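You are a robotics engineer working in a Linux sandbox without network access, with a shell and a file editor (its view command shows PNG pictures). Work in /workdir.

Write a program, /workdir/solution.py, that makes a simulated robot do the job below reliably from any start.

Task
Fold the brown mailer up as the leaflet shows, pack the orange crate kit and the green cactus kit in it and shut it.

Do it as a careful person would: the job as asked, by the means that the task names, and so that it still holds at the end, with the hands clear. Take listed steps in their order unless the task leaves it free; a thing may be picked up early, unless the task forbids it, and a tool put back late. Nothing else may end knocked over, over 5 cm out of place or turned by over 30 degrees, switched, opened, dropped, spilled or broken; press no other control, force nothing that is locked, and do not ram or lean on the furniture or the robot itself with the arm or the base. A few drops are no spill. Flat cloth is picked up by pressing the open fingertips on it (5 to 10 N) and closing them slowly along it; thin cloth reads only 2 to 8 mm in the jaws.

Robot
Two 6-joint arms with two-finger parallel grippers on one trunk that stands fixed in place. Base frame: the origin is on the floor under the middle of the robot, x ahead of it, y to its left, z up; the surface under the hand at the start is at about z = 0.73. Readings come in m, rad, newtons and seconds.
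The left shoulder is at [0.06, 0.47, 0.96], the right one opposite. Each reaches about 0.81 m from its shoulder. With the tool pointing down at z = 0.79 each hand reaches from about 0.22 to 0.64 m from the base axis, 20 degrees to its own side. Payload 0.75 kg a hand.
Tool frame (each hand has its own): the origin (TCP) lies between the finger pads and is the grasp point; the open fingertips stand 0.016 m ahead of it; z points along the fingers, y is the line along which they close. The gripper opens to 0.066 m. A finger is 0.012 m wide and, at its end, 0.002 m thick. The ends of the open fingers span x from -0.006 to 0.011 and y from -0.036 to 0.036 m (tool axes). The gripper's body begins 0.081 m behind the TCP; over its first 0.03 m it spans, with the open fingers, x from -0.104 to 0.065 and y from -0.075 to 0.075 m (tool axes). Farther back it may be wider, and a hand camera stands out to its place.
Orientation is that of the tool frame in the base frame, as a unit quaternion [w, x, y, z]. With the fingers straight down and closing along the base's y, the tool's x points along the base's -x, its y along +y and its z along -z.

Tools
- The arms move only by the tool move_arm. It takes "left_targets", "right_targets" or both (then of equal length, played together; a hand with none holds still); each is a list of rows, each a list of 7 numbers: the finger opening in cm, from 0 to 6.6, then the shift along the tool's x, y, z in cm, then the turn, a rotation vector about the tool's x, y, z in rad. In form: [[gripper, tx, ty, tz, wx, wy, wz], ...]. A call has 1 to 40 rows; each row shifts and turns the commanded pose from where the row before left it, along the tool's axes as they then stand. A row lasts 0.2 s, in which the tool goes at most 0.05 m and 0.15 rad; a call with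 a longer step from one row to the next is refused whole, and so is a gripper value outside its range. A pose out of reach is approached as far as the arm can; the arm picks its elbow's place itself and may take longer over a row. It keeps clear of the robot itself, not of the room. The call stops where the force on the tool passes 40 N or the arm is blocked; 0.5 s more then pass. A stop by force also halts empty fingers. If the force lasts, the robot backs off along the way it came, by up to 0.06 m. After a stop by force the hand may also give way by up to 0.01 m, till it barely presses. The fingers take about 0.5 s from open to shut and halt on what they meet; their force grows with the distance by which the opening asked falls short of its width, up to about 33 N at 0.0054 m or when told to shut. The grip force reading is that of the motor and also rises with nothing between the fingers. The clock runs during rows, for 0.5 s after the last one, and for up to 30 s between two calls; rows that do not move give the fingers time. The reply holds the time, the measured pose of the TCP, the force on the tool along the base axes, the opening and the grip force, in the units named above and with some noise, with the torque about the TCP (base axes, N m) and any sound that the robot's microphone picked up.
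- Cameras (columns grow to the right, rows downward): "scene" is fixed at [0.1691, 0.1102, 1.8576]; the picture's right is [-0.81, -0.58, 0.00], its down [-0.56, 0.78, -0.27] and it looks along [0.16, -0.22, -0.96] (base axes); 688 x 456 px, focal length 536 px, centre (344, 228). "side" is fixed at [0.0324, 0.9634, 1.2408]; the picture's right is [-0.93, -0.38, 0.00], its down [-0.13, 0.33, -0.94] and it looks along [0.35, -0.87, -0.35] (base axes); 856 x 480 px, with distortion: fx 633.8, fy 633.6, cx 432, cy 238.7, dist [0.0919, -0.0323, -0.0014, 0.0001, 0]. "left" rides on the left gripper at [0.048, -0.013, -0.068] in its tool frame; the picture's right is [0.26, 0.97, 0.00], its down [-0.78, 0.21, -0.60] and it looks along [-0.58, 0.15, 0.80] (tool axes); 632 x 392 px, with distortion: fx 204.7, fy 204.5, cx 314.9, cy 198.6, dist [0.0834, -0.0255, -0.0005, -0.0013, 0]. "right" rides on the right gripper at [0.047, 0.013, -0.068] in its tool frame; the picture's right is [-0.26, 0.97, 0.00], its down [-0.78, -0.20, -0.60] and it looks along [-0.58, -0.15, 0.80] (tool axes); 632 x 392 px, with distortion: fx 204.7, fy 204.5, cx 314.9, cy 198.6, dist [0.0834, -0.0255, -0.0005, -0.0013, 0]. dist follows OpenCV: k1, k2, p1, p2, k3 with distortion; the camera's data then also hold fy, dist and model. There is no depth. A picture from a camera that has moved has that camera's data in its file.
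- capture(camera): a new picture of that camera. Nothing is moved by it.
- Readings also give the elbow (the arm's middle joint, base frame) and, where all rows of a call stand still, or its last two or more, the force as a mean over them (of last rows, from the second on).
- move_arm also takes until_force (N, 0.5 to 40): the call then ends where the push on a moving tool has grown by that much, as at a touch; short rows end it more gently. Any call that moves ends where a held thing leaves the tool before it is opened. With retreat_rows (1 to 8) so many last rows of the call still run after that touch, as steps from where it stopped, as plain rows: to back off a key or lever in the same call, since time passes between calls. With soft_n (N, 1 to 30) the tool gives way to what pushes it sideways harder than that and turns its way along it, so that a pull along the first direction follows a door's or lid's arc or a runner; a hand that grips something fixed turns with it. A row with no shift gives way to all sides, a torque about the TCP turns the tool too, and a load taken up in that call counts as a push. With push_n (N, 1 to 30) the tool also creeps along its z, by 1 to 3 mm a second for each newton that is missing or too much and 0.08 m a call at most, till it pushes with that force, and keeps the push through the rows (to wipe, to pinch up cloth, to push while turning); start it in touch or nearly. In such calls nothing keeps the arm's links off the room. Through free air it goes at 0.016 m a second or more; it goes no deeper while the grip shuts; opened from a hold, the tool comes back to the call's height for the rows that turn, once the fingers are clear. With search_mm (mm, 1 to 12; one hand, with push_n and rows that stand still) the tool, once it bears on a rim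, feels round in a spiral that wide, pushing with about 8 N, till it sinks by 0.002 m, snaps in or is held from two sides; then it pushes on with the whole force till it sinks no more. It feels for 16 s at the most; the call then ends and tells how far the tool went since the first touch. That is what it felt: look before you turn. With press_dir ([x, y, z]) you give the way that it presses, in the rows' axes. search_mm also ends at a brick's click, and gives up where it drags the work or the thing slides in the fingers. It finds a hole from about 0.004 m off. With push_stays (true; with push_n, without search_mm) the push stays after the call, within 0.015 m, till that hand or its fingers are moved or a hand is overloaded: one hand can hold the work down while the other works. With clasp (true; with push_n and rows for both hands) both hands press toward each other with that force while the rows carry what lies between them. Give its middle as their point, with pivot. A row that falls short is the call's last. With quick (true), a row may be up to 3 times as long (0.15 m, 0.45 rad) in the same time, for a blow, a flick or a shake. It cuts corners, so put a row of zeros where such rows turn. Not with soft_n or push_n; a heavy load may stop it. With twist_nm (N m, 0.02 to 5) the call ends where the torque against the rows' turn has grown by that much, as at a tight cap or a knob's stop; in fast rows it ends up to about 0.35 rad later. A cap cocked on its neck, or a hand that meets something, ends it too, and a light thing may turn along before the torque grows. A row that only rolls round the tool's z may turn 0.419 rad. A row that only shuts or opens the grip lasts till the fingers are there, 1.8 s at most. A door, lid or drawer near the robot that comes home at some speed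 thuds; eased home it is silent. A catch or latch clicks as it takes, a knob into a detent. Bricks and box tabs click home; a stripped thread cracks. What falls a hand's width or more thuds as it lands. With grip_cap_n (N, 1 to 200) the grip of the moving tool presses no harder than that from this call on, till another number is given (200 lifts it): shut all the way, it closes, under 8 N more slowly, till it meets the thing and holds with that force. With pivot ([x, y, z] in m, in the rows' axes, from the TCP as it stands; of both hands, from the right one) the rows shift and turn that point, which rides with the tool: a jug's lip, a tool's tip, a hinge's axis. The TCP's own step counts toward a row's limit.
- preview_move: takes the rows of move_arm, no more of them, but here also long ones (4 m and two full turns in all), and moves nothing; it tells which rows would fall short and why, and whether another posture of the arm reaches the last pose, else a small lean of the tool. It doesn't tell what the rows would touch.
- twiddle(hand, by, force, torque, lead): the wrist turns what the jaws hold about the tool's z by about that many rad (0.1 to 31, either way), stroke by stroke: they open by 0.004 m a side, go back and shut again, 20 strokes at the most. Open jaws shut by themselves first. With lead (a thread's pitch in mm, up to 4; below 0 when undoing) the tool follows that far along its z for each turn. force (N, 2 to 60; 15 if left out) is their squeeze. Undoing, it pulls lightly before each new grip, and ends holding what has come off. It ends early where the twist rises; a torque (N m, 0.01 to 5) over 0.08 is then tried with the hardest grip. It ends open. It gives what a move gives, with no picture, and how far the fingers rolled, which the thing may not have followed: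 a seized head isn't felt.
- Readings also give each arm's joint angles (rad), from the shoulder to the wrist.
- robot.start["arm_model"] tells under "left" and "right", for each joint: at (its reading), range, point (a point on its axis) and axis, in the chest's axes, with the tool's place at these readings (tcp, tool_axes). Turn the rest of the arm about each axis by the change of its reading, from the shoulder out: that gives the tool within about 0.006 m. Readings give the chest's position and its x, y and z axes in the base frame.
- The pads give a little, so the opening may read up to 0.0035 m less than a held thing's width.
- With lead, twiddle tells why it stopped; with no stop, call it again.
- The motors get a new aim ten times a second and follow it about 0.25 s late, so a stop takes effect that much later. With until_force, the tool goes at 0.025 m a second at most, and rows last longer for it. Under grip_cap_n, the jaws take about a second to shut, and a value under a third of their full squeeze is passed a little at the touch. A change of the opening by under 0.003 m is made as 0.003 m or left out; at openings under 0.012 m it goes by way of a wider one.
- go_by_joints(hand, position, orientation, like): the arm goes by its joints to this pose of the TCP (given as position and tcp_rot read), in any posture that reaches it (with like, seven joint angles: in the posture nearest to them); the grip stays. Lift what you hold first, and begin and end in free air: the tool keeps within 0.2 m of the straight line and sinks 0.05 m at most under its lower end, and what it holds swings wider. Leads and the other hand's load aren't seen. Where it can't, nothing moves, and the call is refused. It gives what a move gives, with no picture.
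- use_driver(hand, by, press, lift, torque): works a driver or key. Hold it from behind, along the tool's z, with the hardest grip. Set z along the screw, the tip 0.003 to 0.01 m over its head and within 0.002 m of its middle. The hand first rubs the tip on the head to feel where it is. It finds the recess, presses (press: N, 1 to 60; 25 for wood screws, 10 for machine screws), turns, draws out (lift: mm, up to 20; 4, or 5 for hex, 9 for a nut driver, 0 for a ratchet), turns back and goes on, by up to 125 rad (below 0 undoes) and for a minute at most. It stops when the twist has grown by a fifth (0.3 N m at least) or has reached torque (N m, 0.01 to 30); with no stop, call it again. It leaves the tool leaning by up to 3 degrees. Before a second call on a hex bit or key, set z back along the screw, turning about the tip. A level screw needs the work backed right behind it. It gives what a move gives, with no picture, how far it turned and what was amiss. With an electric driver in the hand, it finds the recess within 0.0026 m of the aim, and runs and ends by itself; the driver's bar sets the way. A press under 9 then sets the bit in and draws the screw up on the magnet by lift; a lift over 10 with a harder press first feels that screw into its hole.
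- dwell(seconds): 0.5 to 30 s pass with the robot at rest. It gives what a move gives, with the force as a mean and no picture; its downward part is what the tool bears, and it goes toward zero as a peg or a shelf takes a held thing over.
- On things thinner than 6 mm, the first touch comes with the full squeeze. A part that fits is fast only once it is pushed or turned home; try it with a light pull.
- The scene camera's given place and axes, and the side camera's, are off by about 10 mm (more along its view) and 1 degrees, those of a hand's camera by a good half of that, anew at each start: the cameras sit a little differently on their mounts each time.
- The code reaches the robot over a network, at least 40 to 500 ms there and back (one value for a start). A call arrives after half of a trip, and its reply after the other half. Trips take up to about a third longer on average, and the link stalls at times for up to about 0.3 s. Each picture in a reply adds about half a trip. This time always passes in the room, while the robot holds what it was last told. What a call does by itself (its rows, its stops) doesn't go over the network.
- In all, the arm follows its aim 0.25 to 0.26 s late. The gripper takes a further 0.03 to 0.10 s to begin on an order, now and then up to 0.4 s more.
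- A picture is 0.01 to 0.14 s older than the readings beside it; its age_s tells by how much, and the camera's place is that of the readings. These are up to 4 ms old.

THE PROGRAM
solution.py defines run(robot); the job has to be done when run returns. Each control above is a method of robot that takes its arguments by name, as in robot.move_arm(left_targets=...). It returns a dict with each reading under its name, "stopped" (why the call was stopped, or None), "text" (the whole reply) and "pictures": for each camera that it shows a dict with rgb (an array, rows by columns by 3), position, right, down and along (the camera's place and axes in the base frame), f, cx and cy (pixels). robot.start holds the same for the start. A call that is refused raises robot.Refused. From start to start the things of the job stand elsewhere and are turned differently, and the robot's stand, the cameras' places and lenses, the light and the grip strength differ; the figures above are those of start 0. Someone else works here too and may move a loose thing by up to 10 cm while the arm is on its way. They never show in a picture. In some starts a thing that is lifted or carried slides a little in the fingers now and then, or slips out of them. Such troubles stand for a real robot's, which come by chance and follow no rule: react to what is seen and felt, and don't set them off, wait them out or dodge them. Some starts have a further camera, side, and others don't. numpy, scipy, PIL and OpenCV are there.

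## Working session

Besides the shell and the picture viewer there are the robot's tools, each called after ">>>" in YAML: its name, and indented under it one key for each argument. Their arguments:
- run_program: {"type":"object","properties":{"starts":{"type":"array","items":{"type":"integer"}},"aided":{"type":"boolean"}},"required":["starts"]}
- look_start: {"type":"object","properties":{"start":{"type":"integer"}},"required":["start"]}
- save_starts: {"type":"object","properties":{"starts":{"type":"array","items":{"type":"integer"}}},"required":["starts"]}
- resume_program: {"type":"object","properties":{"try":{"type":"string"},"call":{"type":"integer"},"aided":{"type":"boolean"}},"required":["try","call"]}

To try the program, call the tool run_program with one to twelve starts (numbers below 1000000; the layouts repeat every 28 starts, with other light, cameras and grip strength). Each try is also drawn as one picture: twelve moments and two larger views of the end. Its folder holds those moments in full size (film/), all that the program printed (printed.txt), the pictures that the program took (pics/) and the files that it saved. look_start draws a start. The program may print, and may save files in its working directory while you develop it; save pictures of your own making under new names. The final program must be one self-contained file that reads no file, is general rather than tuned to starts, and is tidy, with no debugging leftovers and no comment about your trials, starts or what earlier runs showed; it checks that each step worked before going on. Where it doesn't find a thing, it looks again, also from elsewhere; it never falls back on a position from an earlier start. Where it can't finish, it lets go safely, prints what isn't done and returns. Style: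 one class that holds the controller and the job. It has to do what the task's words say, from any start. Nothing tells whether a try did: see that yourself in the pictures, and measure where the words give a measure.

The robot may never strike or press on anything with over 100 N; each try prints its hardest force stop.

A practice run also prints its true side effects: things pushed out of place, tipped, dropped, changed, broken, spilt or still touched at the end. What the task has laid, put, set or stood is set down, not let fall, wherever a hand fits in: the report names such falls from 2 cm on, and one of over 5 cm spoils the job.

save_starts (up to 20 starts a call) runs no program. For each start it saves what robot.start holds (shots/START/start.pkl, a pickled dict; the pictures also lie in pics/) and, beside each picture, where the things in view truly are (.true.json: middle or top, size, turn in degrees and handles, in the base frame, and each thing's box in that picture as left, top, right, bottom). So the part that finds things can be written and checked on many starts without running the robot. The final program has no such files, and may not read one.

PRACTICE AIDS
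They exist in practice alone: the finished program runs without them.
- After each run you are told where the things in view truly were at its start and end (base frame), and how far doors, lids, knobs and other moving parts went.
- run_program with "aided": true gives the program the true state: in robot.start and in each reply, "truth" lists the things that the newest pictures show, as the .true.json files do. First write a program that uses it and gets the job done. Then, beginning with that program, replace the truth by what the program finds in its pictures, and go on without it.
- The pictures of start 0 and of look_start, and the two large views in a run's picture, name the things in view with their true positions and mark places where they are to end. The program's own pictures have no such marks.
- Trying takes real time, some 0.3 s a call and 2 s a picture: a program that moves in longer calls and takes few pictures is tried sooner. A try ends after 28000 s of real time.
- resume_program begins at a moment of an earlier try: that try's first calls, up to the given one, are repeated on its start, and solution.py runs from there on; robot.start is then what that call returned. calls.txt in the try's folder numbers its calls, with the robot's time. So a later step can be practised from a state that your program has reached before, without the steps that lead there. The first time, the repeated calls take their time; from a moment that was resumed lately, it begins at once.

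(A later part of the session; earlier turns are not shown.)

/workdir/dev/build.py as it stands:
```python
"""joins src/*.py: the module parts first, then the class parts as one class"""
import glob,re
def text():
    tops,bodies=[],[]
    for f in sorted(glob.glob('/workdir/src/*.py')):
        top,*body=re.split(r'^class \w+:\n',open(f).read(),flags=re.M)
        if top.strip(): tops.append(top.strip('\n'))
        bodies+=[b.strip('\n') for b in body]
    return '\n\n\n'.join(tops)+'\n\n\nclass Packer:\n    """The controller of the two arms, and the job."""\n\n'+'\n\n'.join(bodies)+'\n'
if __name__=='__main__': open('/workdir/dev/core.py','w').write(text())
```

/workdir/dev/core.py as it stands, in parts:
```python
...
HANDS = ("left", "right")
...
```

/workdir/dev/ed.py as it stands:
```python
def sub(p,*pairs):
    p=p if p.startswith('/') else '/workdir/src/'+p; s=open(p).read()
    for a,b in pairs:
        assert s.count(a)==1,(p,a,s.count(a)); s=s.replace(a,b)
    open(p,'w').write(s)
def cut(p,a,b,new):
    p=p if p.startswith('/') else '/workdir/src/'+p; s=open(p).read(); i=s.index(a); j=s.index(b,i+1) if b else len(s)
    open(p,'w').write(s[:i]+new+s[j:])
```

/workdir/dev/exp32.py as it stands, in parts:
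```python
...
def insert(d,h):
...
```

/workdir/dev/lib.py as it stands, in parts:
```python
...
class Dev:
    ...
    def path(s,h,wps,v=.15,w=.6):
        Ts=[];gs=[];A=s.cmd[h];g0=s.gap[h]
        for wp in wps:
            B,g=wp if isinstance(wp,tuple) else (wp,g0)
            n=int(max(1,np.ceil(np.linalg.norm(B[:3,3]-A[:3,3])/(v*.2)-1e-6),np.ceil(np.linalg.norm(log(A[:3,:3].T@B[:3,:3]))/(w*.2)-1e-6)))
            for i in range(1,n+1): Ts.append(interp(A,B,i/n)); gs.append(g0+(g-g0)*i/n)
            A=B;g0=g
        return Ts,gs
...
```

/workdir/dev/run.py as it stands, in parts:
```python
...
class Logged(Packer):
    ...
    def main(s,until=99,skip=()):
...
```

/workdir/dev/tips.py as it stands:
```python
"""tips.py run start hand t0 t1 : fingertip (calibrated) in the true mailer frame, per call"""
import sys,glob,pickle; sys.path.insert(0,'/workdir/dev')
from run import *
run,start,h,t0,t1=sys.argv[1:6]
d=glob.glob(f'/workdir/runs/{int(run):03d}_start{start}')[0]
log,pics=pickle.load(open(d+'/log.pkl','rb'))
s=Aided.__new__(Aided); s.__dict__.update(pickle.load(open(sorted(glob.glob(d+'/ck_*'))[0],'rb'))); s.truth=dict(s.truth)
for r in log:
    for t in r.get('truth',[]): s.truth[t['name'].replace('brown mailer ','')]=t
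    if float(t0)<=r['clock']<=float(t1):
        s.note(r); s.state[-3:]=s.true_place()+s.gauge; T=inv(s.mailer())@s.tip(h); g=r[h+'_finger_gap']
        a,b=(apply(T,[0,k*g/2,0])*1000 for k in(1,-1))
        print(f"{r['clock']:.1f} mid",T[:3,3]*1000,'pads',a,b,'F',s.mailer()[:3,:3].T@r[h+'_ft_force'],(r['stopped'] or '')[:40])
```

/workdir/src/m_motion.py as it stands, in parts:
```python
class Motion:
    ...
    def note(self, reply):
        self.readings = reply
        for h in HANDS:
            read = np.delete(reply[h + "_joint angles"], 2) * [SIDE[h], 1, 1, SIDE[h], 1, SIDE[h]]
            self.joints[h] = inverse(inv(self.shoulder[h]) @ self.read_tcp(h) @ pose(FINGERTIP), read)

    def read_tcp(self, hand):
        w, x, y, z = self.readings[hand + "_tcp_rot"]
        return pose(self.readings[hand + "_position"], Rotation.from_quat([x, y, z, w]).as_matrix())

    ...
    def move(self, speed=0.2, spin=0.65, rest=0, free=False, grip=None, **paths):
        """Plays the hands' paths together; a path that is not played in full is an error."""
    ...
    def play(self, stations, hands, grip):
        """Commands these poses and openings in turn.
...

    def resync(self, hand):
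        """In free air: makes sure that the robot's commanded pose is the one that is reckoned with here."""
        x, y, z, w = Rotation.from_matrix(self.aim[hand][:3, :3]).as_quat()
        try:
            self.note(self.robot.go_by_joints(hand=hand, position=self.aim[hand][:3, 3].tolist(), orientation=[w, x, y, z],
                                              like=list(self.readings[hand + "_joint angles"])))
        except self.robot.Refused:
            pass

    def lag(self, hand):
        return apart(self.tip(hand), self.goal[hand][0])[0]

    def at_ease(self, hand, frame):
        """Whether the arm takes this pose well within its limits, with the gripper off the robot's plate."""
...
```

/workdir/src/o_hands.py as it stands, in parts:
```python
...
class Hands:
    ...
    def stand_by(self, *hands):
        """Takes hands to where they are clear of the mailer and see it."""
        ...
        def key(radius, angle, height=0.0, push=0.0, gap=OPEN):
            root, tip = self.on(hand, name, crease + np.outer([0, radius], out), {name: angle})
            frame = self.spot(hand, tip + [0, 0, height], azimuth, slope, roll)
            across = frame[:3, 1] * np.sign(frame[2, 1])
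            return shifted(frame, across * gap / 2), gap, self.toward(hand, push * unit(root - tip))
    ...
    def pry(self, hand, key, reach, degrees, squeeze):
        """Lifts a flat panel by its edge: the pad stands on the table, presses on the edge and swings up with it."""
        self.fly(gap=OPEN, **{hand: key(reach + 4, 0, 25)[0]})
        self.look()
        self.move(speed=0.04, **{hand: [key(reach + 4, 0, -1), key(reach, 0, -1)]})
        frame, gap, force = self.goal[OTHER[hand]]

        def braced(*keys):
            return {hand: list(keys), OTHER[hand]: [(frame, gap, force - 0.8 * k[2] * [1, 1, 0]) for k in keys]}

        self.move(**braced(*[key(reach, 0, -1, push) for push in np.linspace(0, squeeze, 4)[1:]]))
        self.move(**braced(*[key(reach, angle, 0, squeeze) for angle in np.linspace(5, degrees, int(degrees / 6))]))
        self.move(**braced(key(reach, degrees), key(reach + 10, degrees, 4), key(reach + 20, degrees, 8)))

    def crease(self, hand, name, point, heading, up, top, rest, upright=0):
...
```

```bash
cd /workdir && cat dev/ed.py && python3 - <<'E'
import sys; sys.path.insert(0,'dev')
from ed import *
cut('m_motion.py','    def resync(self, hand):','    def lag(self, hand):','''    def resync(self, hand):
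        """Has the robot take up both poses anew, so that what it commands is again what is reckoned with here."""
        aims = {h: (self.aim[h], self.goal[h][1]) for h in HANDS}
        try:
            self.note(self.robot.go_by_joints(hand=hand, position=list(self.readings[hand + "_position"]),
                                              orientation=list(self.readings[hand + "_tcp_rot"]),
                                              like=list(self.readings[hand + "_joint angles"])))
        except self.robot.Refused:
            return
        self.aim = {h: self.read_tcp(h) for h in HANDS}
        self.play([aims], HANDS, None)

''')
sub('o_hands.py',("""        self.move(**braced(key(reach, degrees), key(reach + 10""","""        degrees += min(np.degrees(self.lag(hand) / reach * 1000), 20)
        self.move(**braced(key(reach, degrees, 0, squeeze), key(reach, degrees), key(reach + 10"""),
("""key(reach + 10, degrees, 4), key(reach + 20, degrees, 8)))""","""key(reach + 10, degrees, 4),
                           key(reach + 20, degrees, 8)))"""))
E
grep -n "def lag" -B3 -A3 src/m_motion.py; cat > solution.py <<'E'
import sys; sys.path.insert(0,'/workdir/dev')
from run import *
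class X(Aided):
    def attempt(s,what,step,*a):
        if s.step==12:
            s.trail['left']=np.array([[2,5,3,0,3,0],[-4,-16,-12,0,-3,0]])/1000; s.stand_by(*HANDS)
        if not step(*a): raise RuntimeError('check failed')
def run(robot):
    X(robot).main()
E
python3 dev/build.py; cat src/v_lid.py src/q_kits.py
```

```text
def sub(p,*pairs):
    p=p if p.startswith('/') else '/workdir/src/'+p; s=open(p).read()
    for a,b in pairs:
        assert s.count(a)==1,(p,a,s.count(a)); s=s.replace(a,b)
    open(p,'w').write(s)
def cut(p,a,b,new):
    p=p if p.startswith('/') else '/workdir/src/'+p; s=open(p).read(); i=s.index(a); j=s.index(b,i+1) if b else len(s)
    open(p,'w').write(s[:i]+new+s[j:])
128-        self.aim = {h: self.read_tcp(h) for h in HANDS}
129-        self.play([aims], HANDS, None)
130-
131:    def lag(self, hand):
132-        return apart(self.tip(hand), self.goal[hand][0])[0]
133-
134-    def at_ease(self, hand, frame):
class Lid:
    def hold_rim(self, hand):
        """Stands two fingertips on a finished side wall, in place of the other hand's."""
        if OTHER[hand] in self.on_rim:
            self.leave_rim(OTHER[hand])
            self.fly(**{OTHER[hand]: self.spot(OTHER[hand], (170, -40, 140), 180, 55, 120)})
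        if hand in self.on_rim:
            return
        self.fly(gap=0.045, **{hand: [self.spot(hand, (170, -40, 140), 180, 55, 120),
                                      self.spot(hand, (111, -16, 102), 176, 50, 180)]})
        self.look()
        rim = self.spot(hand, (86, -16, 67), 176, 50, 180)
        self.move(speed=0.06, **{hand: [self.beside(hand, rim, 2, 0, 8), rim, (rim, None, [0, 0, -17])]})
        self.on_rim.add(hand)

    def leave_rim(self, hand):
        rim = self.goal[hand][0]
        self.on_rim.discard(hand)
        self.move(speed=0.1, **{hand: [rim, self.beside(hand, rim, 45, -5, 40)]})

    def fold_wing(self, hand):
        """Folds a wing so far against the lid that it comes back square."""
        wing = own(hand, "wing")

        def at(x, ahead, gap):
            return self.nip(hand, "lid", (x, 186), 208, lift=ahead - gap / 2), gap / 1000

        self.hold_rim(OTHER[hand])
        if self.fold[wing] < 25:
            self.fly(gap=0.04, **{hand: self.spot(hand, (190, 20, 190), 180, 60, 20)})
            self.crease(hand, "wing", (113, 186), 245, 1, 85, 44)
        self.fly(gap=0.056, **{hand: at(150, 25, 56)[0]})
        self.look("lid", wing)
        expect(self.fold[wing] > 20, "the wing did not stay bent")
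        ahead = 42 * np.sin(rad(min(self.fold[wing], 75))) - 6
        keys = [(100, max(ahead, 29), 56), (78, 40, 56), (58, 38, 56), (54, 36, 40), (44, 29, 32), (42, 18, 21)]
        self.move(speed=0.12, **{hand: [at(145, ahead, 56), at(125, ahead, 56)]})
        self.move(speed=0.06, rest=2, **{hand: [at(*key) for key in keys + [(42, 6, 8)]]})
        self.move(speed=0.05, **{hand: [at(*key) for key in keys[:0:-1] + [(100, 42, 56), (140, 42, 56)]]})
        self.fold[wing] = 89
        self.stand_by(hand)
        self.look("lid", wing)
        return self.fold[wing] > 84

    def bend_tuck(self, hand):
        self.hold_rim(OTHER[hand])
        self.fly(gap=0.04, **{hand: self.spot(hand, (190, 20, 210), 180, 45, 90)})
        self.crease(hand, "tuck", (55, 258), 190, -1, 108, 58)
        self.stand_by(hand)
        self.look("lid", "tuck")
        return self.fold["tuck"] > 42

    def astride(self, hand, middle, lean, gap, force=(0, 0)):
        """A key frame with the jaws across the lid's hinge line; their middle and the force are given as (y, z)."""
        frame = self.spot(hand, (22, *middle), 90, 90 - lean, -90) @ pose(rotation=turn(1, -25))
        return frame, gap / 1000, self.toward(hand, [0, *force])

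    def tuck_in(self, hand):
        """Cages the lid's front corner between the fingertips and swings it down until the tuck is behind the wall."""
        start = 180 - self.fold["back"] - self.fold["lid"]

        def lean(slope):
            return np.interp(slope, [16, 35, 50, 80, 98], [18, 24, 20, 5, -4])

        def key(slope, along, ahead, gap, inward=0.0, forward=0.0):
            front = along * ray(180 - slope) + ahead * ray(270 - slope)
            force = forward * ray(270 - slope) - inward * unit(front)
            return self.astride(hand, HINGE + front + gap / 2 * ray(lean(slope)), lean(slope), gap, force)

        def caged(slope):
            ahead = 40 * np.cos(rad(90 - slope - lean(slope))) - 1.5
            radius = np.interp(slope, [14, 35], [103, 101])
            return key(slope, np.sqrt(radius ** 2 - ahead ** 2), ahead, 40, 2.5, np.interp(slope, [60, 80], [2.3, 1.3]))

        self.fly(gap=0.062, **{hand: [self.spot(hand, (160, 30, 240), 180, 50, 0), key(start, 162, 38, 62)[0]]})
        self.move(speed=0.06, **{hand: [key(start, 132, 41, 62), key(start, 112, 45, 62, 1.5),
                                        key(start, 94, 41, 62, 2.5), caged(start)]})
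        self.fold["tuck"] = 118
        for slopes in np.array_split(np.linspace(start, 14, 10)[1:], 3):
            self.move(speed=0.06, **{hand: [caged(slope) for slope in slopes]})
            self.fold["lid"] = 90 - slopes[-1]
            expect(self.lag(hand) < 0.02, "the lid does not swing down")
        self.move(speed=0.05, **{hand: [self.on_lid(hand, 14, 10, 52, 2), self.on_lid(hand, 12, 6, 66, 2)]})

    def on_lid(self, hand, slope, lean, gap, force):
        """A key frame with the rear fingertip on the lid."""
        rear = HINGE + 69 * ray(180 - slope) + 1.5 * ray(90 - slope)
        return self.astride(hand, rear - gap / 2 * ray(lean), lean, gap, (0, -force))

    def shut_lid(self, hand):
        holder = OTHER[hand]
        self.hold_rim(holder)
        self.tuck_in(hand)
        self.leave_rim(holder)
        self.move(speed=0.05, rest=2, **{hand: [self.on_lid(hand, 0, 3, 66, 4), self.on_lid(hand, 0, 3, 66, 10)]})
        self.lift(hand, by=80)
        self.stand_by(hand, holder)
        self.fold.update(lid=90, tuck=90)
        self.look("lid", "tuck")
        return self.fold["lid"] > 85
# A kit: its length, width and height (m), and its place across the box (mm).
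KITS = {"orange": (0.085, 0.050, 0.017, 27), "green": (0.075, 0.045, 0.018, -29)}
PARKING = [(0.35, 0.29), (0.35, 0.41), (0.35, 0.47)]
RELAY = (0.36, 0.0)


def kit_grasp(tilt, roll=180):
    """The fingertips on a kit's long sides. A kit's frame lies under its middle, with y along it."""
    return pose(mm(0, -0.2 * tilt, 7), facing(90, 90 - tilt, roll))


class Kits:
    def grasps(self, hand, kit, tilts=(13, -13, 25, -25, 35, -35)):
        """The ways in which a hand can take this kit, the least tilted first: the kit's frame and the grasp in it."""
        ways = [(kit @ pose(rotation=turn(2, half)), kit_grasp(tilt)) for tilt in tilts for half in (0, 180)]
        return [(k, g) for k, g in ways if self.at_ease(hand, k @ g) and self.at_ease(hand, raised(k @ g, 60))]

    def take(self, hand, name, kit, grasp):
        """Takes a kit from the table, after a last look from just above it."""
        self.fly(gap=OPEN, rest=1, **{hand: [raised(kit @ grasp, 110), raised(kit @ grasp, 45)]})
        seen = self.find_kit(name, hand, kit)
        expect(apart(seen, kit)[0] < 0.03 and apart(seen, kit)[1] < 0.4, f"the {name} kit has been moved")
        self.move(speed=0.08, rest=1, **{hand: [raised(seen @ grasp, 28), seen @ grasp]})
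        self.grip(hand, 0, 14)
        expect(self.holds(hand, name), f"the jaws missed the {name} kit")
        self.move(speed=0.1, **{hand: raised(seen @ grasp, 25)})

    def holds(self, hand, name):
        return abs(self.readings[hand + "_finger_gap"] - KITS[name][1]) < 0.005

    def set_down(self, hand, name, frame):
        """Lowers a kit straight onto its place and opens the jaws a little."""
        self.move(speed=0.08, rest=2, **{hand: raised(frame, -1)})
        expect(self.holds(hand, name), f"the {name} kit slipped out")
        self.grip(hand, KITS[name][1] + 0.007)

    def park(self, name):
        """Brings a kit to the left hand's side of the table, clear of the blank."""
        for _ in range(4):
            kit, other = self.locate_kit(name), self.kits.get(next(k for k in KITS if k != name))
            if kit[1, 3] > 0.26 and 0.3 < kit[0, 3] < 0.4 and self.grasps("left", kit, [13]):
                return True
            hand = next((h for h in HANDS if self.grasps(h, kit)), None)
            if hand is None:
                self.pull_near(name, kit)
                continue
            free = [p for p in PARKING if other is None or norm(other[:2, 3] - p) > 0.115]
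            place = free[0] if hand == "left" else RELAY
            kit, grasp = self.grasps(hand, kit)[0]
            puts = [pose([*place, TABLE + 0.001], turn(2, yaw)) for yaw in (-90, -135, -45, 180, 0, 135, 45, 90)]
            put = next(p for p in puts if self.at_ease(hand, p @ grasp) and self.grasps("left", p, [13]))
            self.take(hand, name, kit, grasp)
            self.fly(**{hand: [raised(self.goal[hand][0], 10), raised(put @ grasp, 35)]})
            self.set_down(hand, name, put @ grasp)
            self.lift(hand, by=90)
            self.kits[name] = put
            if hand == "right":
                self.step_aside(hand)
        return False

    def park_kits(self):
        self.step_aside(*HANDS)
        far = {name: norm((self.locate_kit(name) - self.shoulder["left"])[:2, 3]) for name in KITS}
        return all(self.park(name) for name in sorted(KITS, key=far.get))

    def pull_near(self, name, kit):
        """Draws a kit that is out of the jaws' reach nearer, under the fingertips."""
        hand = min(HANDS, key=lambda h: norm((kit - self.shoulder[h])[:2, 3]))
        way = (self.shoulder[hand] - kit)[:3, 3] * [1, 1, 0]
        heading = np.degrees(np.arctan2(-way[1], -way[0]))
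        way = unit(way) * np.clip(norm(way) - 0.56, 0.04, 0.12)
        tops = [pose(kit[:3, 3] + [0, 0, KITS[name][2] + 0.003], facing(heading + aside, slope, 0))
                for slope in (72, 64, 56, 48) for aside in (0, 35 * SIDE[hand], -35 * SIDE[hand])]
        top = next((t for t in tops if all(self.at_ease(hand, f) for f in (t, shifted(t, way), raised(t, 90)))), None)
        expect(top is not None, f"the {name} kit is out of reach")
        self.fly(gap=0.02, rest=1, **{hand: [raised(top, 90), raised(top, 40)]})
        top = shifted(top, (self.find_kit(name, hand, kit) - kit)[:3, 3])
        self.move(speed=0.06, **{hand: [top, (top, None, [0, 0, -7])]})
        self.slide(hand, way)
        self.lift(hand, by=90)

    def bring_box(self):
        """Pushes the finished tray by a side wall, should it no longer stand within both hands' easy reach."""
        way = PACKING_AT - self.state[PART["mailer"]][:2]
        if norm(way) > 0.025:
            hand = "right" if way[1] > 0 else "left"
            self.hold_rim(hand)
            self.drag(hand, PACKING_AT)
            self.leave_rim(hand)
            self.stand_by(hand)

    def pack(self, name):
        """Lays a kit on the floor of the box, lengthwise from front to back."""
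        def put():
            return self.mailer() @ pose(mm(KITS[name][3], 5, 3)) @ grasp

        self.bring_box()
        expect(self.park(name), f"the {name} kit cannot be reached")
        ways = self.grasps("left", self.kits[name], [13])
        kit, grasp = min(ways, key=lambda way: apart(way[0], self.mailer())[1])
        self.take("left", name, kit, grasp)
        self.fly(rest=1, left=[self.beside("left", put(), 190, -15, 30), self.beside("left", put(), 190, -40, 88)])
        expect(self.holds("left", name), f"the {name} kit slipped out")
        self.look()
        self.fly(left=self.beside("left", put(), 0, -22, 85))
        self.move(speed=0.08, left=put() @ pose(mm(0, 0, -55)))
        self.set_down("left", name, put())
        self.move(speed=0.1, left=[put() @ pose(mm(0, 0, -50)), self.beside("left", put(), 0, -35, 85)])
        self.fly(left=self.beside("left", put(), 170, -50, 110))
        self.stand_by("left")
        self.look()
        return self.packed(name)
```

>>> resume_program:
  try: "106_start133"
  call: 398
  aided: true

```text
start 133: the program ran to its end; ended at 982 s after 199 calls; force stops 1, the hardest at 40 N; side effects: none; picture: runs/109_start133/film.png
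truly, at the start (base frame, m): brown mailer middle [0.297, -0.045, 0.731], turned -93.0 degrees; orange crate kit middle [0.491, 0.193, 0.738], turned -96.0 degrees; brown mailer inside top [0.301, -0.046, 0.733], turned -93.0 degrees; green cactus kit middle [0.346, 0.296, 0.739], turned -103.0 degrees; brown mailer left inner wall middle [0.308, 0.143, 0.731], turned to 0.0 degrees (shut 90.0, open 0.0); brown mailer left wall top middle [0.306, 0.109, 0.731], turned to 0.0 degrees (shut 90.0, open 0.0); brown mailer left outer wall middle [0.304, 0.074, 0.731], turned to -0.0 degrees (shut 90.0, open 0.0); pink-potted cactus middle [0.43, 0.365, 0.753], turned -81.0 degrees; brown mailer left back ear middle [0.39, 0.059, 0.731], turned to 0.0 degrees (shut 90.0, open 0.0); blue-potted cactus middle [0.49, 0.365, 0.745], turned -63.0 degrees; brown mailer left lid wing middle [0.477, 0.044, 0.731], turned to 0.0 degrees (shut 90.0, open 0.0); brown mailer left front ear middle [0.217, 0.07, 0.731], turned to -0.0 degrees (shut 90.0, open 0.0); red-potted cactus middle [0.43, 0.425, 0.745], turned -90.0 degrees; brown mailer front wall middle [0.209, -0.04, 0.731], turned to 0.0 degrees (shut 90.0, open 0.0); white-potted cactus middle [0.55, 0.365, 0.749], turned -45.0 degrees; brown mailer right outer wall middle [0.29, -0.165, 0.731], turned to -0.0 degrees (shut 90.0, open 0.0)
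truly, at the end (base frame, m): brown mailer middle [0.368, -0.001, 0.731], turned -93.0 degrees; orange crate kit middle [0.37, -0.035, 0.741], turned -3.0 degrees; green cactus kit middle [0.371, 0.03, 0.742], turned 177.0 degrees; brown mailer left wall top middle [0.373, 0.084, 0.795], turned to 81.4 degrees (shut 90.0, open 0.0); brown mailer right wall top middle [0.363, -0.086, 0.795], turned to 78.2 degrees (shut 90.0, open 0.0); brown mailer left outer wall middle [0.373, 0.087, 0.763], turned to 89.6 degrees (shut 90.0, open 0.0); brown mailer right outer wall middle [0.363, -0.089, 0.763], turned to 89.7 degrees (shut 90.0, open 0.0); brown mailer left lid wing middle [0.373, 0.075, 0.769], turned to 91.8 degrees (shut 90.0, open 0.0); brown mailer left inner wall middle [0.372, 0.08, 0.765], turned to 97.9 degrees (shut 90.0, open 0.0); brown mailer right lid wing middle [0.365, -0.077, 0.769], turned to 91.0 degrees (shut 90.0, open 0.0); brown mailer right inner wall middle [0.364, -0.082, 0.765], turned to 101.0 degrees (shut 90.0, open 0.0); brown mailer left front ear middle [0.341, 0.086, 0.762], turned to 89.5 degrees (shut 90.0, open 0.0); brown mailer right back ear middle [0.394, -0.088, 0.761], turned to 89.5 degrees (shut 90.0, open 0.0); brown mailer left back ear middle [0.403, 0.082, 0.761], turned to 89.5 degrees (shut 90.0, open 0.0); brown mailer lid middle [0.368, -0.001, 0.792], turned to 91.2 degrees (shut 90.0, open 0.0); pink-potted cactus middle [0.43, 0.365, 0.753], turned -81.0 degrees
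truly, parts that move: brown mailer left inner wall turns from 90 (shut) to 0 (open) degrees: 0 at the start, 0 to 108 on the way, 97.9 at the end; brown mailer left wall top turns from 90 (shut) to 0 (open) degrees: 0 at the start, -0.8 to 98.6 on the way, 81.4 at the end; brown mailer left outer wall turns from 90 (shut) to 0 (open) degrees: -0 at the start, -0 to 90.5 on the way, 89.6 at the end; brown mailer left back ear turns from 90 (shut) to 0 (open) degrees: 0 at the start, 0 to 90.2 on the way, 89.5 at the end; brown mailer left lid wing turns from 90 (shut) to 0 (open) degrees: 0 at the start, 0 to 169.4 on the way, 91.8 at the end; brown mailer left front ear turns from 90 (shut) to 0 (open) degrees: -0 at the start, -0 to 90.2 on the way, 89.5 at the end; brown mailer front wall turns from 90 (shut) to 0 (open) degrees: 0 at the start, 0 to 89.6 on the way, 89.2 at the end; brown mailer right outer wall turns from 90 (shut) to 0 (open) degrees: -0 at the start, -0 to 90.4 on the way, 89.7 at the end
```

```bash
cd /workdir; dev/LG 109 133 'rw|lw|rfe|rbe|ro|rt|ri' | cut -c1-190
```

```text
resumed /workdir/runs/106_start133/ck_12_651.5.pkl 651.5
== 12 fold the left side wall (call 400, 653s, real cpu 1s)
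401   resync le5,6,11 g40.7 re-4,-2,-5 g40.3 CLICK | 395,-12,-89 lfe=86 lbe=85
403   resynced le0,1,5 g40.7 re-3,-2,-4 g40.3 CLICK | 395,-12,-89 lfe=86 lbe=85
408 look43 hold_floor>hold | 395,-12,-89 F=88 B=90 L=-7 lfe=86 lbe=85
414 look44 raise_side>pry | 393,-14,-90 F=88 B=90 L=-8 lfe=86 lbe=85
   STOPPED raise_side:1184 stopped in row 5 (left hand): the force on the tool passed its limit at 40 N (the readings
426 look45 raise_side | 394,-21,-90 F=88 B=90 L=-8 lo=29 lt=3 li=22 lfe=86 lbe=85
429   twist le-1,-0,2 g2.3 re2,4,1 g26.2 | 394,-21,-90 F=88 B=90 L=-8 lo=6 lt=81 li=13 lfe=86 lbe=85
436 look46 let_side_go | 394,-21,-90 F=88 B=90 L=-8 lo=24 lt=41 li=16 lfe=86 lbe=85
438   closed le-1,-2,-2 g57.4 re2,4,1 g26.2 | 394,-21,-90 F=88 B=90 lo=75 lt=56 li=26 lfe=88 lbe=88
439   up le-3,-2,-3 g57.4 re2,4,1 g26.2 | 394,-21,-90 F=88 B=90 lo=89 lt=56 li=28 lfe=89 lbe=90
440   in le-2,-4,-1 g38.0 re2,4,1 g26.2 [o89.6 t98.6 tab 49.0,7.8] | 394,-21,-90 F=88 B=90 lo=90 lt=99 li=52 lfe=90 lbe=90
441   in le0,-3,-1 g14.8 re2,4,1 g26.2 [o89.3 t73.6 tab 72.5,2.8] | 394,-21,-90 F=88 B=90 lo=89 lt=74 li=99 lfe=90 lbe=90
444   clamped le-0,-0,-0 g8.7 re2,4,1 g26.2 [o89.9 t72.3 tab 81.4,2.1] | 393,-21,-90 F=88 B=90 lo=90 lt=72 li=108 lfe=90 lbe=90
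   TEXT rock:1305 heard: click, click
445   rocked le-2,-1,-2 g9.5 re1,3,1 g26.2 [o90.4 t81.4 tab 81.5,1.0] CLICK | 393,-20,-90 F=88 B=90 lo=90 lt=81 li=99 lfe=90 lbe=90
448   opened le-6,-1,-6 g21.7 re1,3,1 g26.2 [o89.6 t80.7 tab 80.3,1.2] CLICK | 392,-20,-90 F=88 B=90 lo=90 lt=81 li=99 lfe=90 lbe=90
457 look47 fold_side | 391,-20,-90 F=89 B=90 L=-8 lo=90 lt=81 li=99 lfe=90 lbe=90
460   clamped le-2,-2,0 g8.4 re-0,-4,0 g39.5 CLICK | 389,-13,-91 F=89 B=90 L=-7 lo=90 lt=81 li=99 lfe=90 lbe=90
468 look48 fold_side | 367,0,-90 lo=90 lt=81 li=98 lfe=90 lbe=90
== 13 pack the orange kit (call 469, 758s, real cpu 2s)
   kit orange left [0.345, 0.414, 0.738] 45.0 0
480 look51 pack | 367,0,-90 F=89 lo=90 lt=81 li=98 lfe=90 lbe=90
490 look52 pack | 368,-1,-90 lo=90 lt=81 li=98 lfe=90 lbe=90
   packed orange [23.  2.  3.] 0
== 14 pack the green kit (call 491, 792s, real cpu 2s)
   kit green left [0.346, 0.296, 0.739] -103.0 0
502 look55 pack | 368,-1,-90 lo=90 lt=81 li=98 lfe=90 lbe=90
512 look56 pack | 367,3,-91 lo=90 lt=81 li=98 lfe=90 lbe=90
   packed green [-30.    0.5   3. ] 0
== 15 fold the left wing (call 513, 828s, real cpu 3s)
517 look57 fold_wing>hold_rim | 367,3,-91 F=89 B=90 L=-7 lo=90 lt=81
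523 look58 fold_wing>crease | 367,3,-91 F=89 B=90 L=-7 lt=81 lbe=90
532 look59 fold_wing | 368,4,-91 F=89 B=90 L=-8 lo=90 lt=81 lbe=90
539 look60 fold_wing | 369,4,-92 F=89 B=89 L=-8 lo=90 lt=81
== 16 bend the tuck flap (call 540, 876s, real cpu 3s)
546 look61 bend_tuck>hold_rim | 369,4,-92 F=89 L=-8 lo=90 lt=81 li=98 lfe=90 lbe=90
552 look62 bend_tuck>crease | 371,2,-92 F=89 B=89 L=-8 lo=90 lt=81 li=98 lfe=90 lbe=90
561 look63 bend_tuck | 374,2,-91 F=90 B=89 L=-7 T=51 lo=90 lt=81 li=98 lfe=90 lbe=90
== 17 fold the right wing (call 562, 916s, real cpu 4s)
567 look64 fold_wing>crease | 374,2,-91 F=90 B=89 L=-7 T=51 lo=90 lt=81 li=98 lfe=90 lbe=90
576 look65 fold_wing | 374,1,-91 F=90 B=90 L=-8 lo=90 lt=81 li=98 lfe=90 lbe=90
583 look66 fold_wing | 376,1,-90 F=90 B=90 L=-7 T=50 lo=90 lt=81 li=98 lfe=90 lbe=90
== 18 shut the lid (call 584, 954s, real cpu 4s)
597 look67 shut_lid | 368,-1,-93 L=91 lo=90 lt=81 li=98 lfe=90 lbe=90
== END (call 598, 981s, real cpu 5s)
```

View /workdir/runs/109_start133/film.png

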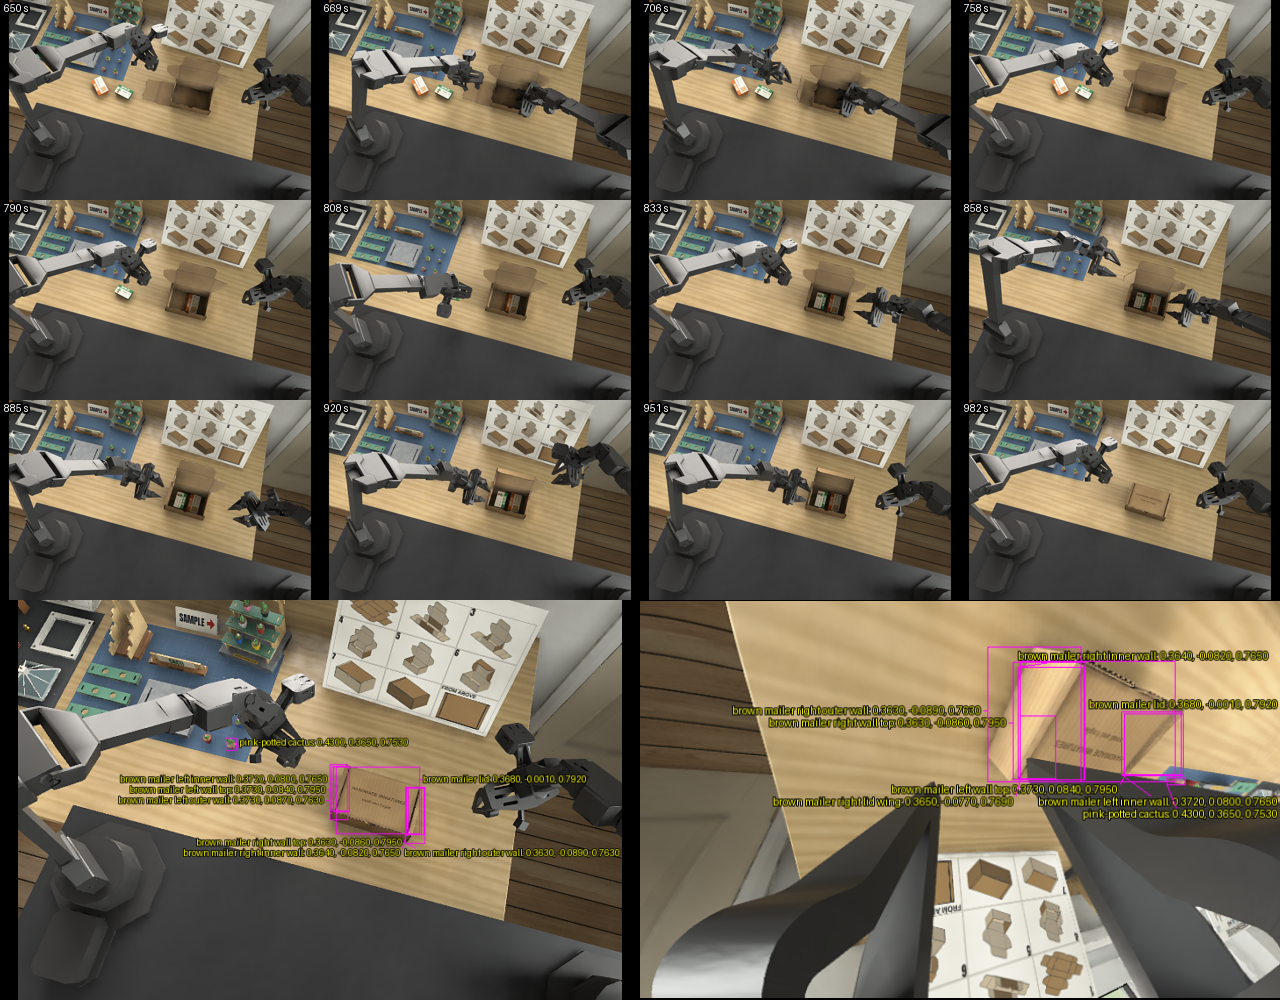

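```bash
cd /workdir; grep -n "^==" runs/109_start133/log.txt | tail -2; python3 dev/tips.py 109 133 left 677 692; cat src/p_blank.py src/n_seeing.py src/l_init.py
```

```text
45:== 18 shut the lid (call 584, 954s, real 552s cpu 4s)
47:== END (call 598, 981s, real 594s cpu 5s)
678.0 mid [-178.1   -3.    72.2] pads [-210.4   -3.1   66.1] [-145.9   -2.9   78.2] F [ 6.2  6.9 -4.2] 
680.2 mid [-235.4   -1.4    2.7] pads [-235.4   -1.4    2.7] [-235.4   -1.4    2.7] F [-1.  -4.4  5.2] 
682.0 mid [-229.4    7.2    3.6] pads [-229.4    7.2    3.6] [-229.4    7.2    3.6] F [ 1.1  3.3 -0.1] stopped in row 5 (left hand): the force 
685.7 mid [-97.9   1.1 106.1] pads [-97.9   1.1 106.1] [-97.9   1.1 106.1] F [-6.7 -6.4  2.2] 
687.6 mid [-194.6    0.8   63. ] pads [-194.6    0.8   63. ] [-194.6    0.8   63. ] F [1.  0.9 3.7] 
689.1 mid [-265.4  -11.6   88.3] pads [-287.   -11.6   70.1] [-243.7  -11.7  106.6] F [ 2.6  6.  -5.3] 
VIEWS = [((120, 0, 170), 180, 90, 45), ((150, 40, 60), 180, 90, 0), ((130, 90, 70), 180, 85, -55),
         ((110, 30, 75), 205, 58, 50), ((140, 30, 60), 180, 85, 130), ((120, 30, 85), 95, 62, 40)]


def centred(yaw):
    """The flat blank, turned to this yaw, midway between the robot and the leaflet."""
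    outline = np.vstack([corners(name) for name in PANELS]) @ rot([0, 0, yaw]).T
    return pose([0.421, WORK[1, 3], TABLE] - (outline.min(0) + outline.max(0)) * [0.5, 0.5, 0], rot([0, 0, yaw]))


class Blank:
    def step_aside(self, *hands):
        """Clears the view from above; the hands' own cameras then look across the table."""
        self.fly(gap=OPEN, rest=1, **{h: self.spot(h, (400, -30, 200), 180, 85, 0, WORK) for h in hands})

    def find_mailer(self):
        """Searches the whole table for the flat blank."""
        self.step_aside(*HANDS)
        scene = self.capture("scene")
        score, *place = self.find_blank(scene, True)
        self.state[PART["mailer"]] = place
        self.doubt(0.03, 5)
        return self.measure_flat(scene) > 0.3

    def calibrate(self):
        """Learns how the arms and cameras differ from their readings, from views of the flat blank."""
        pictures = [self.capture("scene")]
        for view in VIEWS:
            self.fly(gap=OPEN, rest=2, **{h: self.spot(h, *view, WORK) for h in HANDS})
            pictures += [self.capture(h) for h in HANDS]
        for hand in HANDS:
            self.measure_fingers([p for p in pictures if p["camera"] == hand])
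        matched = {"scene": 0, "left": 0, "right": 0}
        for picture in pictures:
            guess = None if matched[picture["camera"]] else self.find_blank(picture, False)[1:]
            matched[picture["camera"]] += self.measure_flat(picture, guess) > 0.3
        self.probe(f"calibrated {matched}")
        return min(matched[h] for h in HANDS) >= 3

    def in_place(self):
        distance, angle = apart(self.mailer(), WORK)
        return distance < 0.015 and angle < rad(4)

    def place_blank(self):
        """Slides the flat blank to the middle with one hand, then turns it square under both."""
        for _ in range(8):
            yaw = self.state[PART["mailer"]][2]
            swing = np.clip(wrap(rad(-90) - yaw), -rad(50), rad(50))
            hub = apply(self.mailer(), mm(0, 55, 3))
            if self.in_place():
                return True
            if apart(self.mailer(), centred(yaw))[0] > 0.04:
                hand = min(HANDS, key=lambda h: norm(hub - self.shoulder[h][:3, 3]))
                self.press_blank({hand: hub}, [centred(yaw)])
            else:
                arm = np.r_[0.075 * ray(90 - np.degrees(swing) / 2), 0]
                self.press_blank({h: hub - SIDE[h] * arm for h in HANDS},
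                                 [between(self.mailer(), centred(yaw + share * swing), share) for share in (0.25, 0.5, 0.75, 1)])
        return self.in_place()

    def press_blank(self, points, places):
        """Presses on the flat blank at these points and takes it through these poses."""
        start, down = self.mailer(), np.array([0, 0, -14.0])
        frames = {h: pose(point, self.spot(h, point, 180, 68, 90, WORK)[:3, :3]) for h, point in points.items()}
        self.fly(gap=0, **{h: [raised(frames[h], 90), raised(frames[h], 45)] if h in frames
                           else self.spot(h, (260, 20, 150), 180, 75, 60, WORK) for h in HANDS})
        self.look()
        paths = {}
        for hand, frame in frames.items():
            point = apply(inv(start), frame[:3, 3])
            track = [pose(apply(place, point), frame[:3, :3]) for place in [self.mailer()] + places]
            pulls = [down - 0.4 * down[2] * (b - a)[:3, 3] / (norm((b - a)[:3, 3]) + 0.0005) for a, b in zip(track, track[1:])]
            paths[hand] = [track[0], (track[0], 0, down)], [(f, 0, p) for f, p in zip(track, pulls[:1] + pulls)]
        self.move(speed=0.06, **{h: path[0] for h, path in paths.items()})
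        self.move_in_step({h: path[1] for h, path in paths.items()})
        self.lift(*frames, by=70)
        self.state[PART["mailer"]] = *places[-1][:2, 3], np.arctan2(places[-1][1, 0], places[-1][0, 0])
        self.doubt(0.015, 6)
        self.look()

    def move_in_step(self, paths):
        """Plays equally long lists of key frames so that the hands pass their keys together."""
        rows = {h: [path[0]] for h, path in paths.items()}
        for i in range(1, len(next(iter(paths.values())))):
            count = int(max(apart(path[i - 1][0], path[i][0])[0] for path in paths.values()) / 0.016) + 1
            for hand, path in paths.items():
                rows[hand] += [(between(path[i - 1][0], path[i][0], (n + 1) / count), *path[i][1:]) for n in range(count)]
        self.move(**rows)
class Seeing:
    def capture(self, camera):
        """A picture, with what is needed to place its camera."""
        picture = dict(self.robot.capture(camera=camera)["pictures"][camera], camera=camera)
        picture["given"] = given_pose(picture)
        if camera in HANDS:
            picture["joints"] = self.joints[camera]
            picture["given"] = inv(self.read_tcp(camera) @ pose(FINGERTIP)) @ picture["given"]
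        picture["seen"] = features(picture["rgb"])
        return picture

    def camera_pose(self, picture, state=None):
        state = self.state if state is None else state
        camera = picture["camera"]
        if camera in HANDS:
            return self.tip(camera, picture["joints"], state) @ nudge(state[PART[camera]][12:]) @ picture["given"]
        return picture["given"] @ nudge(state[PART[camera]])

    def mailer(self, state=None):
        x, y, yaw = (self.state if state is None else state)[PART["mailer"]]
        return pose([x, y, TABLE], rot([0, 0, yaw]))

    def derivative(self, function, *parts):
        base = function(self.state)
        jacobian = np.zeros((len(base), len(self.state)))
        for part in parts:
            for i in range(PART[part].start, PART[part].stop):
                jacobian[:, i] = (function(self.state + 1e-5 * np.eye(len(self.state))[i]) - base) / 1e-5
        return jacobian

    def correct(self, jacobian, miss, noise):
        """A Kalman step."""
        gain = self.spread @ jacobian.T @ inv(jacobian @ self.spread @ jacobian.T + noise)
        self.state = self.state + gain @ miss
        self.spread = self.spread - gain @ jacobian @ self.spread
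        self.spread = (self.spread + self.spread.T) / 2

    def doubt(self, shift, degrees):
        """The mailer may have moved by about so much."""
        part = PART["mailer"]
        self.spread[part, part] += np.diag([shift, shift, rad(degrees)]) ** 2

    def find_blank(self, picture, anywhere):
        """Searches a picture for the flat blank and, if it shows, takes it to be there."""
        x, y, yaw = self.state[PART["mailer"]]
        if anywhere:
            yaws, centre, reach = rad(np.arange(-180, 180, 3)), (0.4, -0.05), 0.4
        else:
            yaws, centre, reach = yaw + rad(np.arange(-9, 10, 1.5)), (x, y), 0.07
        return search_blank(picture, picture["seen"], self.camera_pose(picture), yaws, centre, reach)

    def measure_flat(self, picture, guess=None):
        """Learns from the panels that lie flat in a picture. Returns how well they matched."""
        def blank(state):
            return inv(self.camera_pose(picture, state)) @ self.mailer(state)

        def deviation(state):
            change = inv(expected) @ blank(state)
            return np.r_[change[:3, 3], rotvec(change[:3, :3])]

        expected = blank(self.state)
        jacobian = self.derivative(deviation, picture["camera"], "mailer")
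        floor = np.diag(mm(0.4, 0.4, 0.4, 1.5, 1.5, 1.5) ** 2)
        spread = jacobian @ self.spread @ jacobian.T + floor
        start = np.zeros(6)
        if guess is not None:
            start = deviation(np.r_[self.state[:-3], guess])
        seen, usable = self.flat_only(picture, expected)
        rough = np.sqrt(spread[0, 0] + spread[1, 1]) > 0.003
        scales = (6, 6, 4, 4, 3, 3, 2, 2, 1.4, 1, 1) if rough else (3, 2, 2, 1.4, 1, 1)
        move, information, likeness = fit_blank(picture, seen, expected @ nudge(start), spread, usable, scales)
        if likeness > 0.3:
            noise = inv(information + 1e-3 * inv(spread))
            change = nudge(start) @ nudge(move)
            miss = np.r_[change[:3, 3], rotvec(change[:3, :3])] + noise @ inv(spread) @ move
            self.correct(jacobian, miss, noise + floor)
        return likeness

    def flat_only(self, picture, blank):
        """The picture without the raised panels, and the part of the template that still holds."""
        frames = panel_frames(self.fold)
        lifted = [name for name, frame in frames.items() if not np.allclose(frame, np.eye(4))]
        seen = picture["seen"].copy()
        hidden = np.zeros(seen.shape[:2], np.uint8)
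        for name in lifted:
            outline = corners(name)
            outline = np.vstack([np.linspace(a, b, 6) for a, b in zip(outline, np.roll(outline, -1, 0))])
            at = pixels(picture, apply(blank @ frames[name], outline))
            cv2.fillPoly(hidden, [np.clip(at, -3000, 3000).astype(np.int32)], 1)
        margin = 15 if picture["camera"] in HANDS else 7
        seen[..., 2] *= 1 - cv2.dilate(hidden, np.ones((margin, margin), np.uint8))
        return seen, cv2.dilate(painted([PANELS[name][3] for name in lifted]), np.ones((7, 7))) == 0

    def measure_fingers(self, pictures):
        """Learns the camera's mount from where the open fingertips show in its pictures."""
        picture, hand = pictures[0], pictures[0]["camera"]

        def tips(state):
            return inv(nudge(state[PART[hand]][12:]) @ picture["given"])

        def expected(state):
            return pixels(picture, apply(tips(state), TIP_CORNERS)).ravel()

        bright = np.max([p["rgb"][..., 0] for p in pictures], 0).astype(np.float32)
        miss = find_tip_corners(picture, bright, tips(self.state)).ravel() - expected(self.state)
        jacobian, noise = self.derivative(expected, hand), 0.8 ** 2 * np.eye(8)
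        if miss @ inv(jacobian @ self.spread @ jacobian.T + noise) @ miss < 60:
            self.correct(jacobian, miss, noise)
        return miss
class Init:
    def __init__(self, robot):
        self.robot = robot
        self.heard = ""
        self.state = np.zeros(len(SPREAD))
        self.spread = np.diag(SPREAD ** 2)
        self.fold = dict.fromkeys(PANELS, 0.0)      # each panel's angle on its crease
        self.latched = set()                        # the sides whose tabs have clicked home
        self.on_rim = set()                         # the hand that steadies the box by a side wall
        self.kits = {}                              # where the kits were last seen
        self.setup_arms()
```

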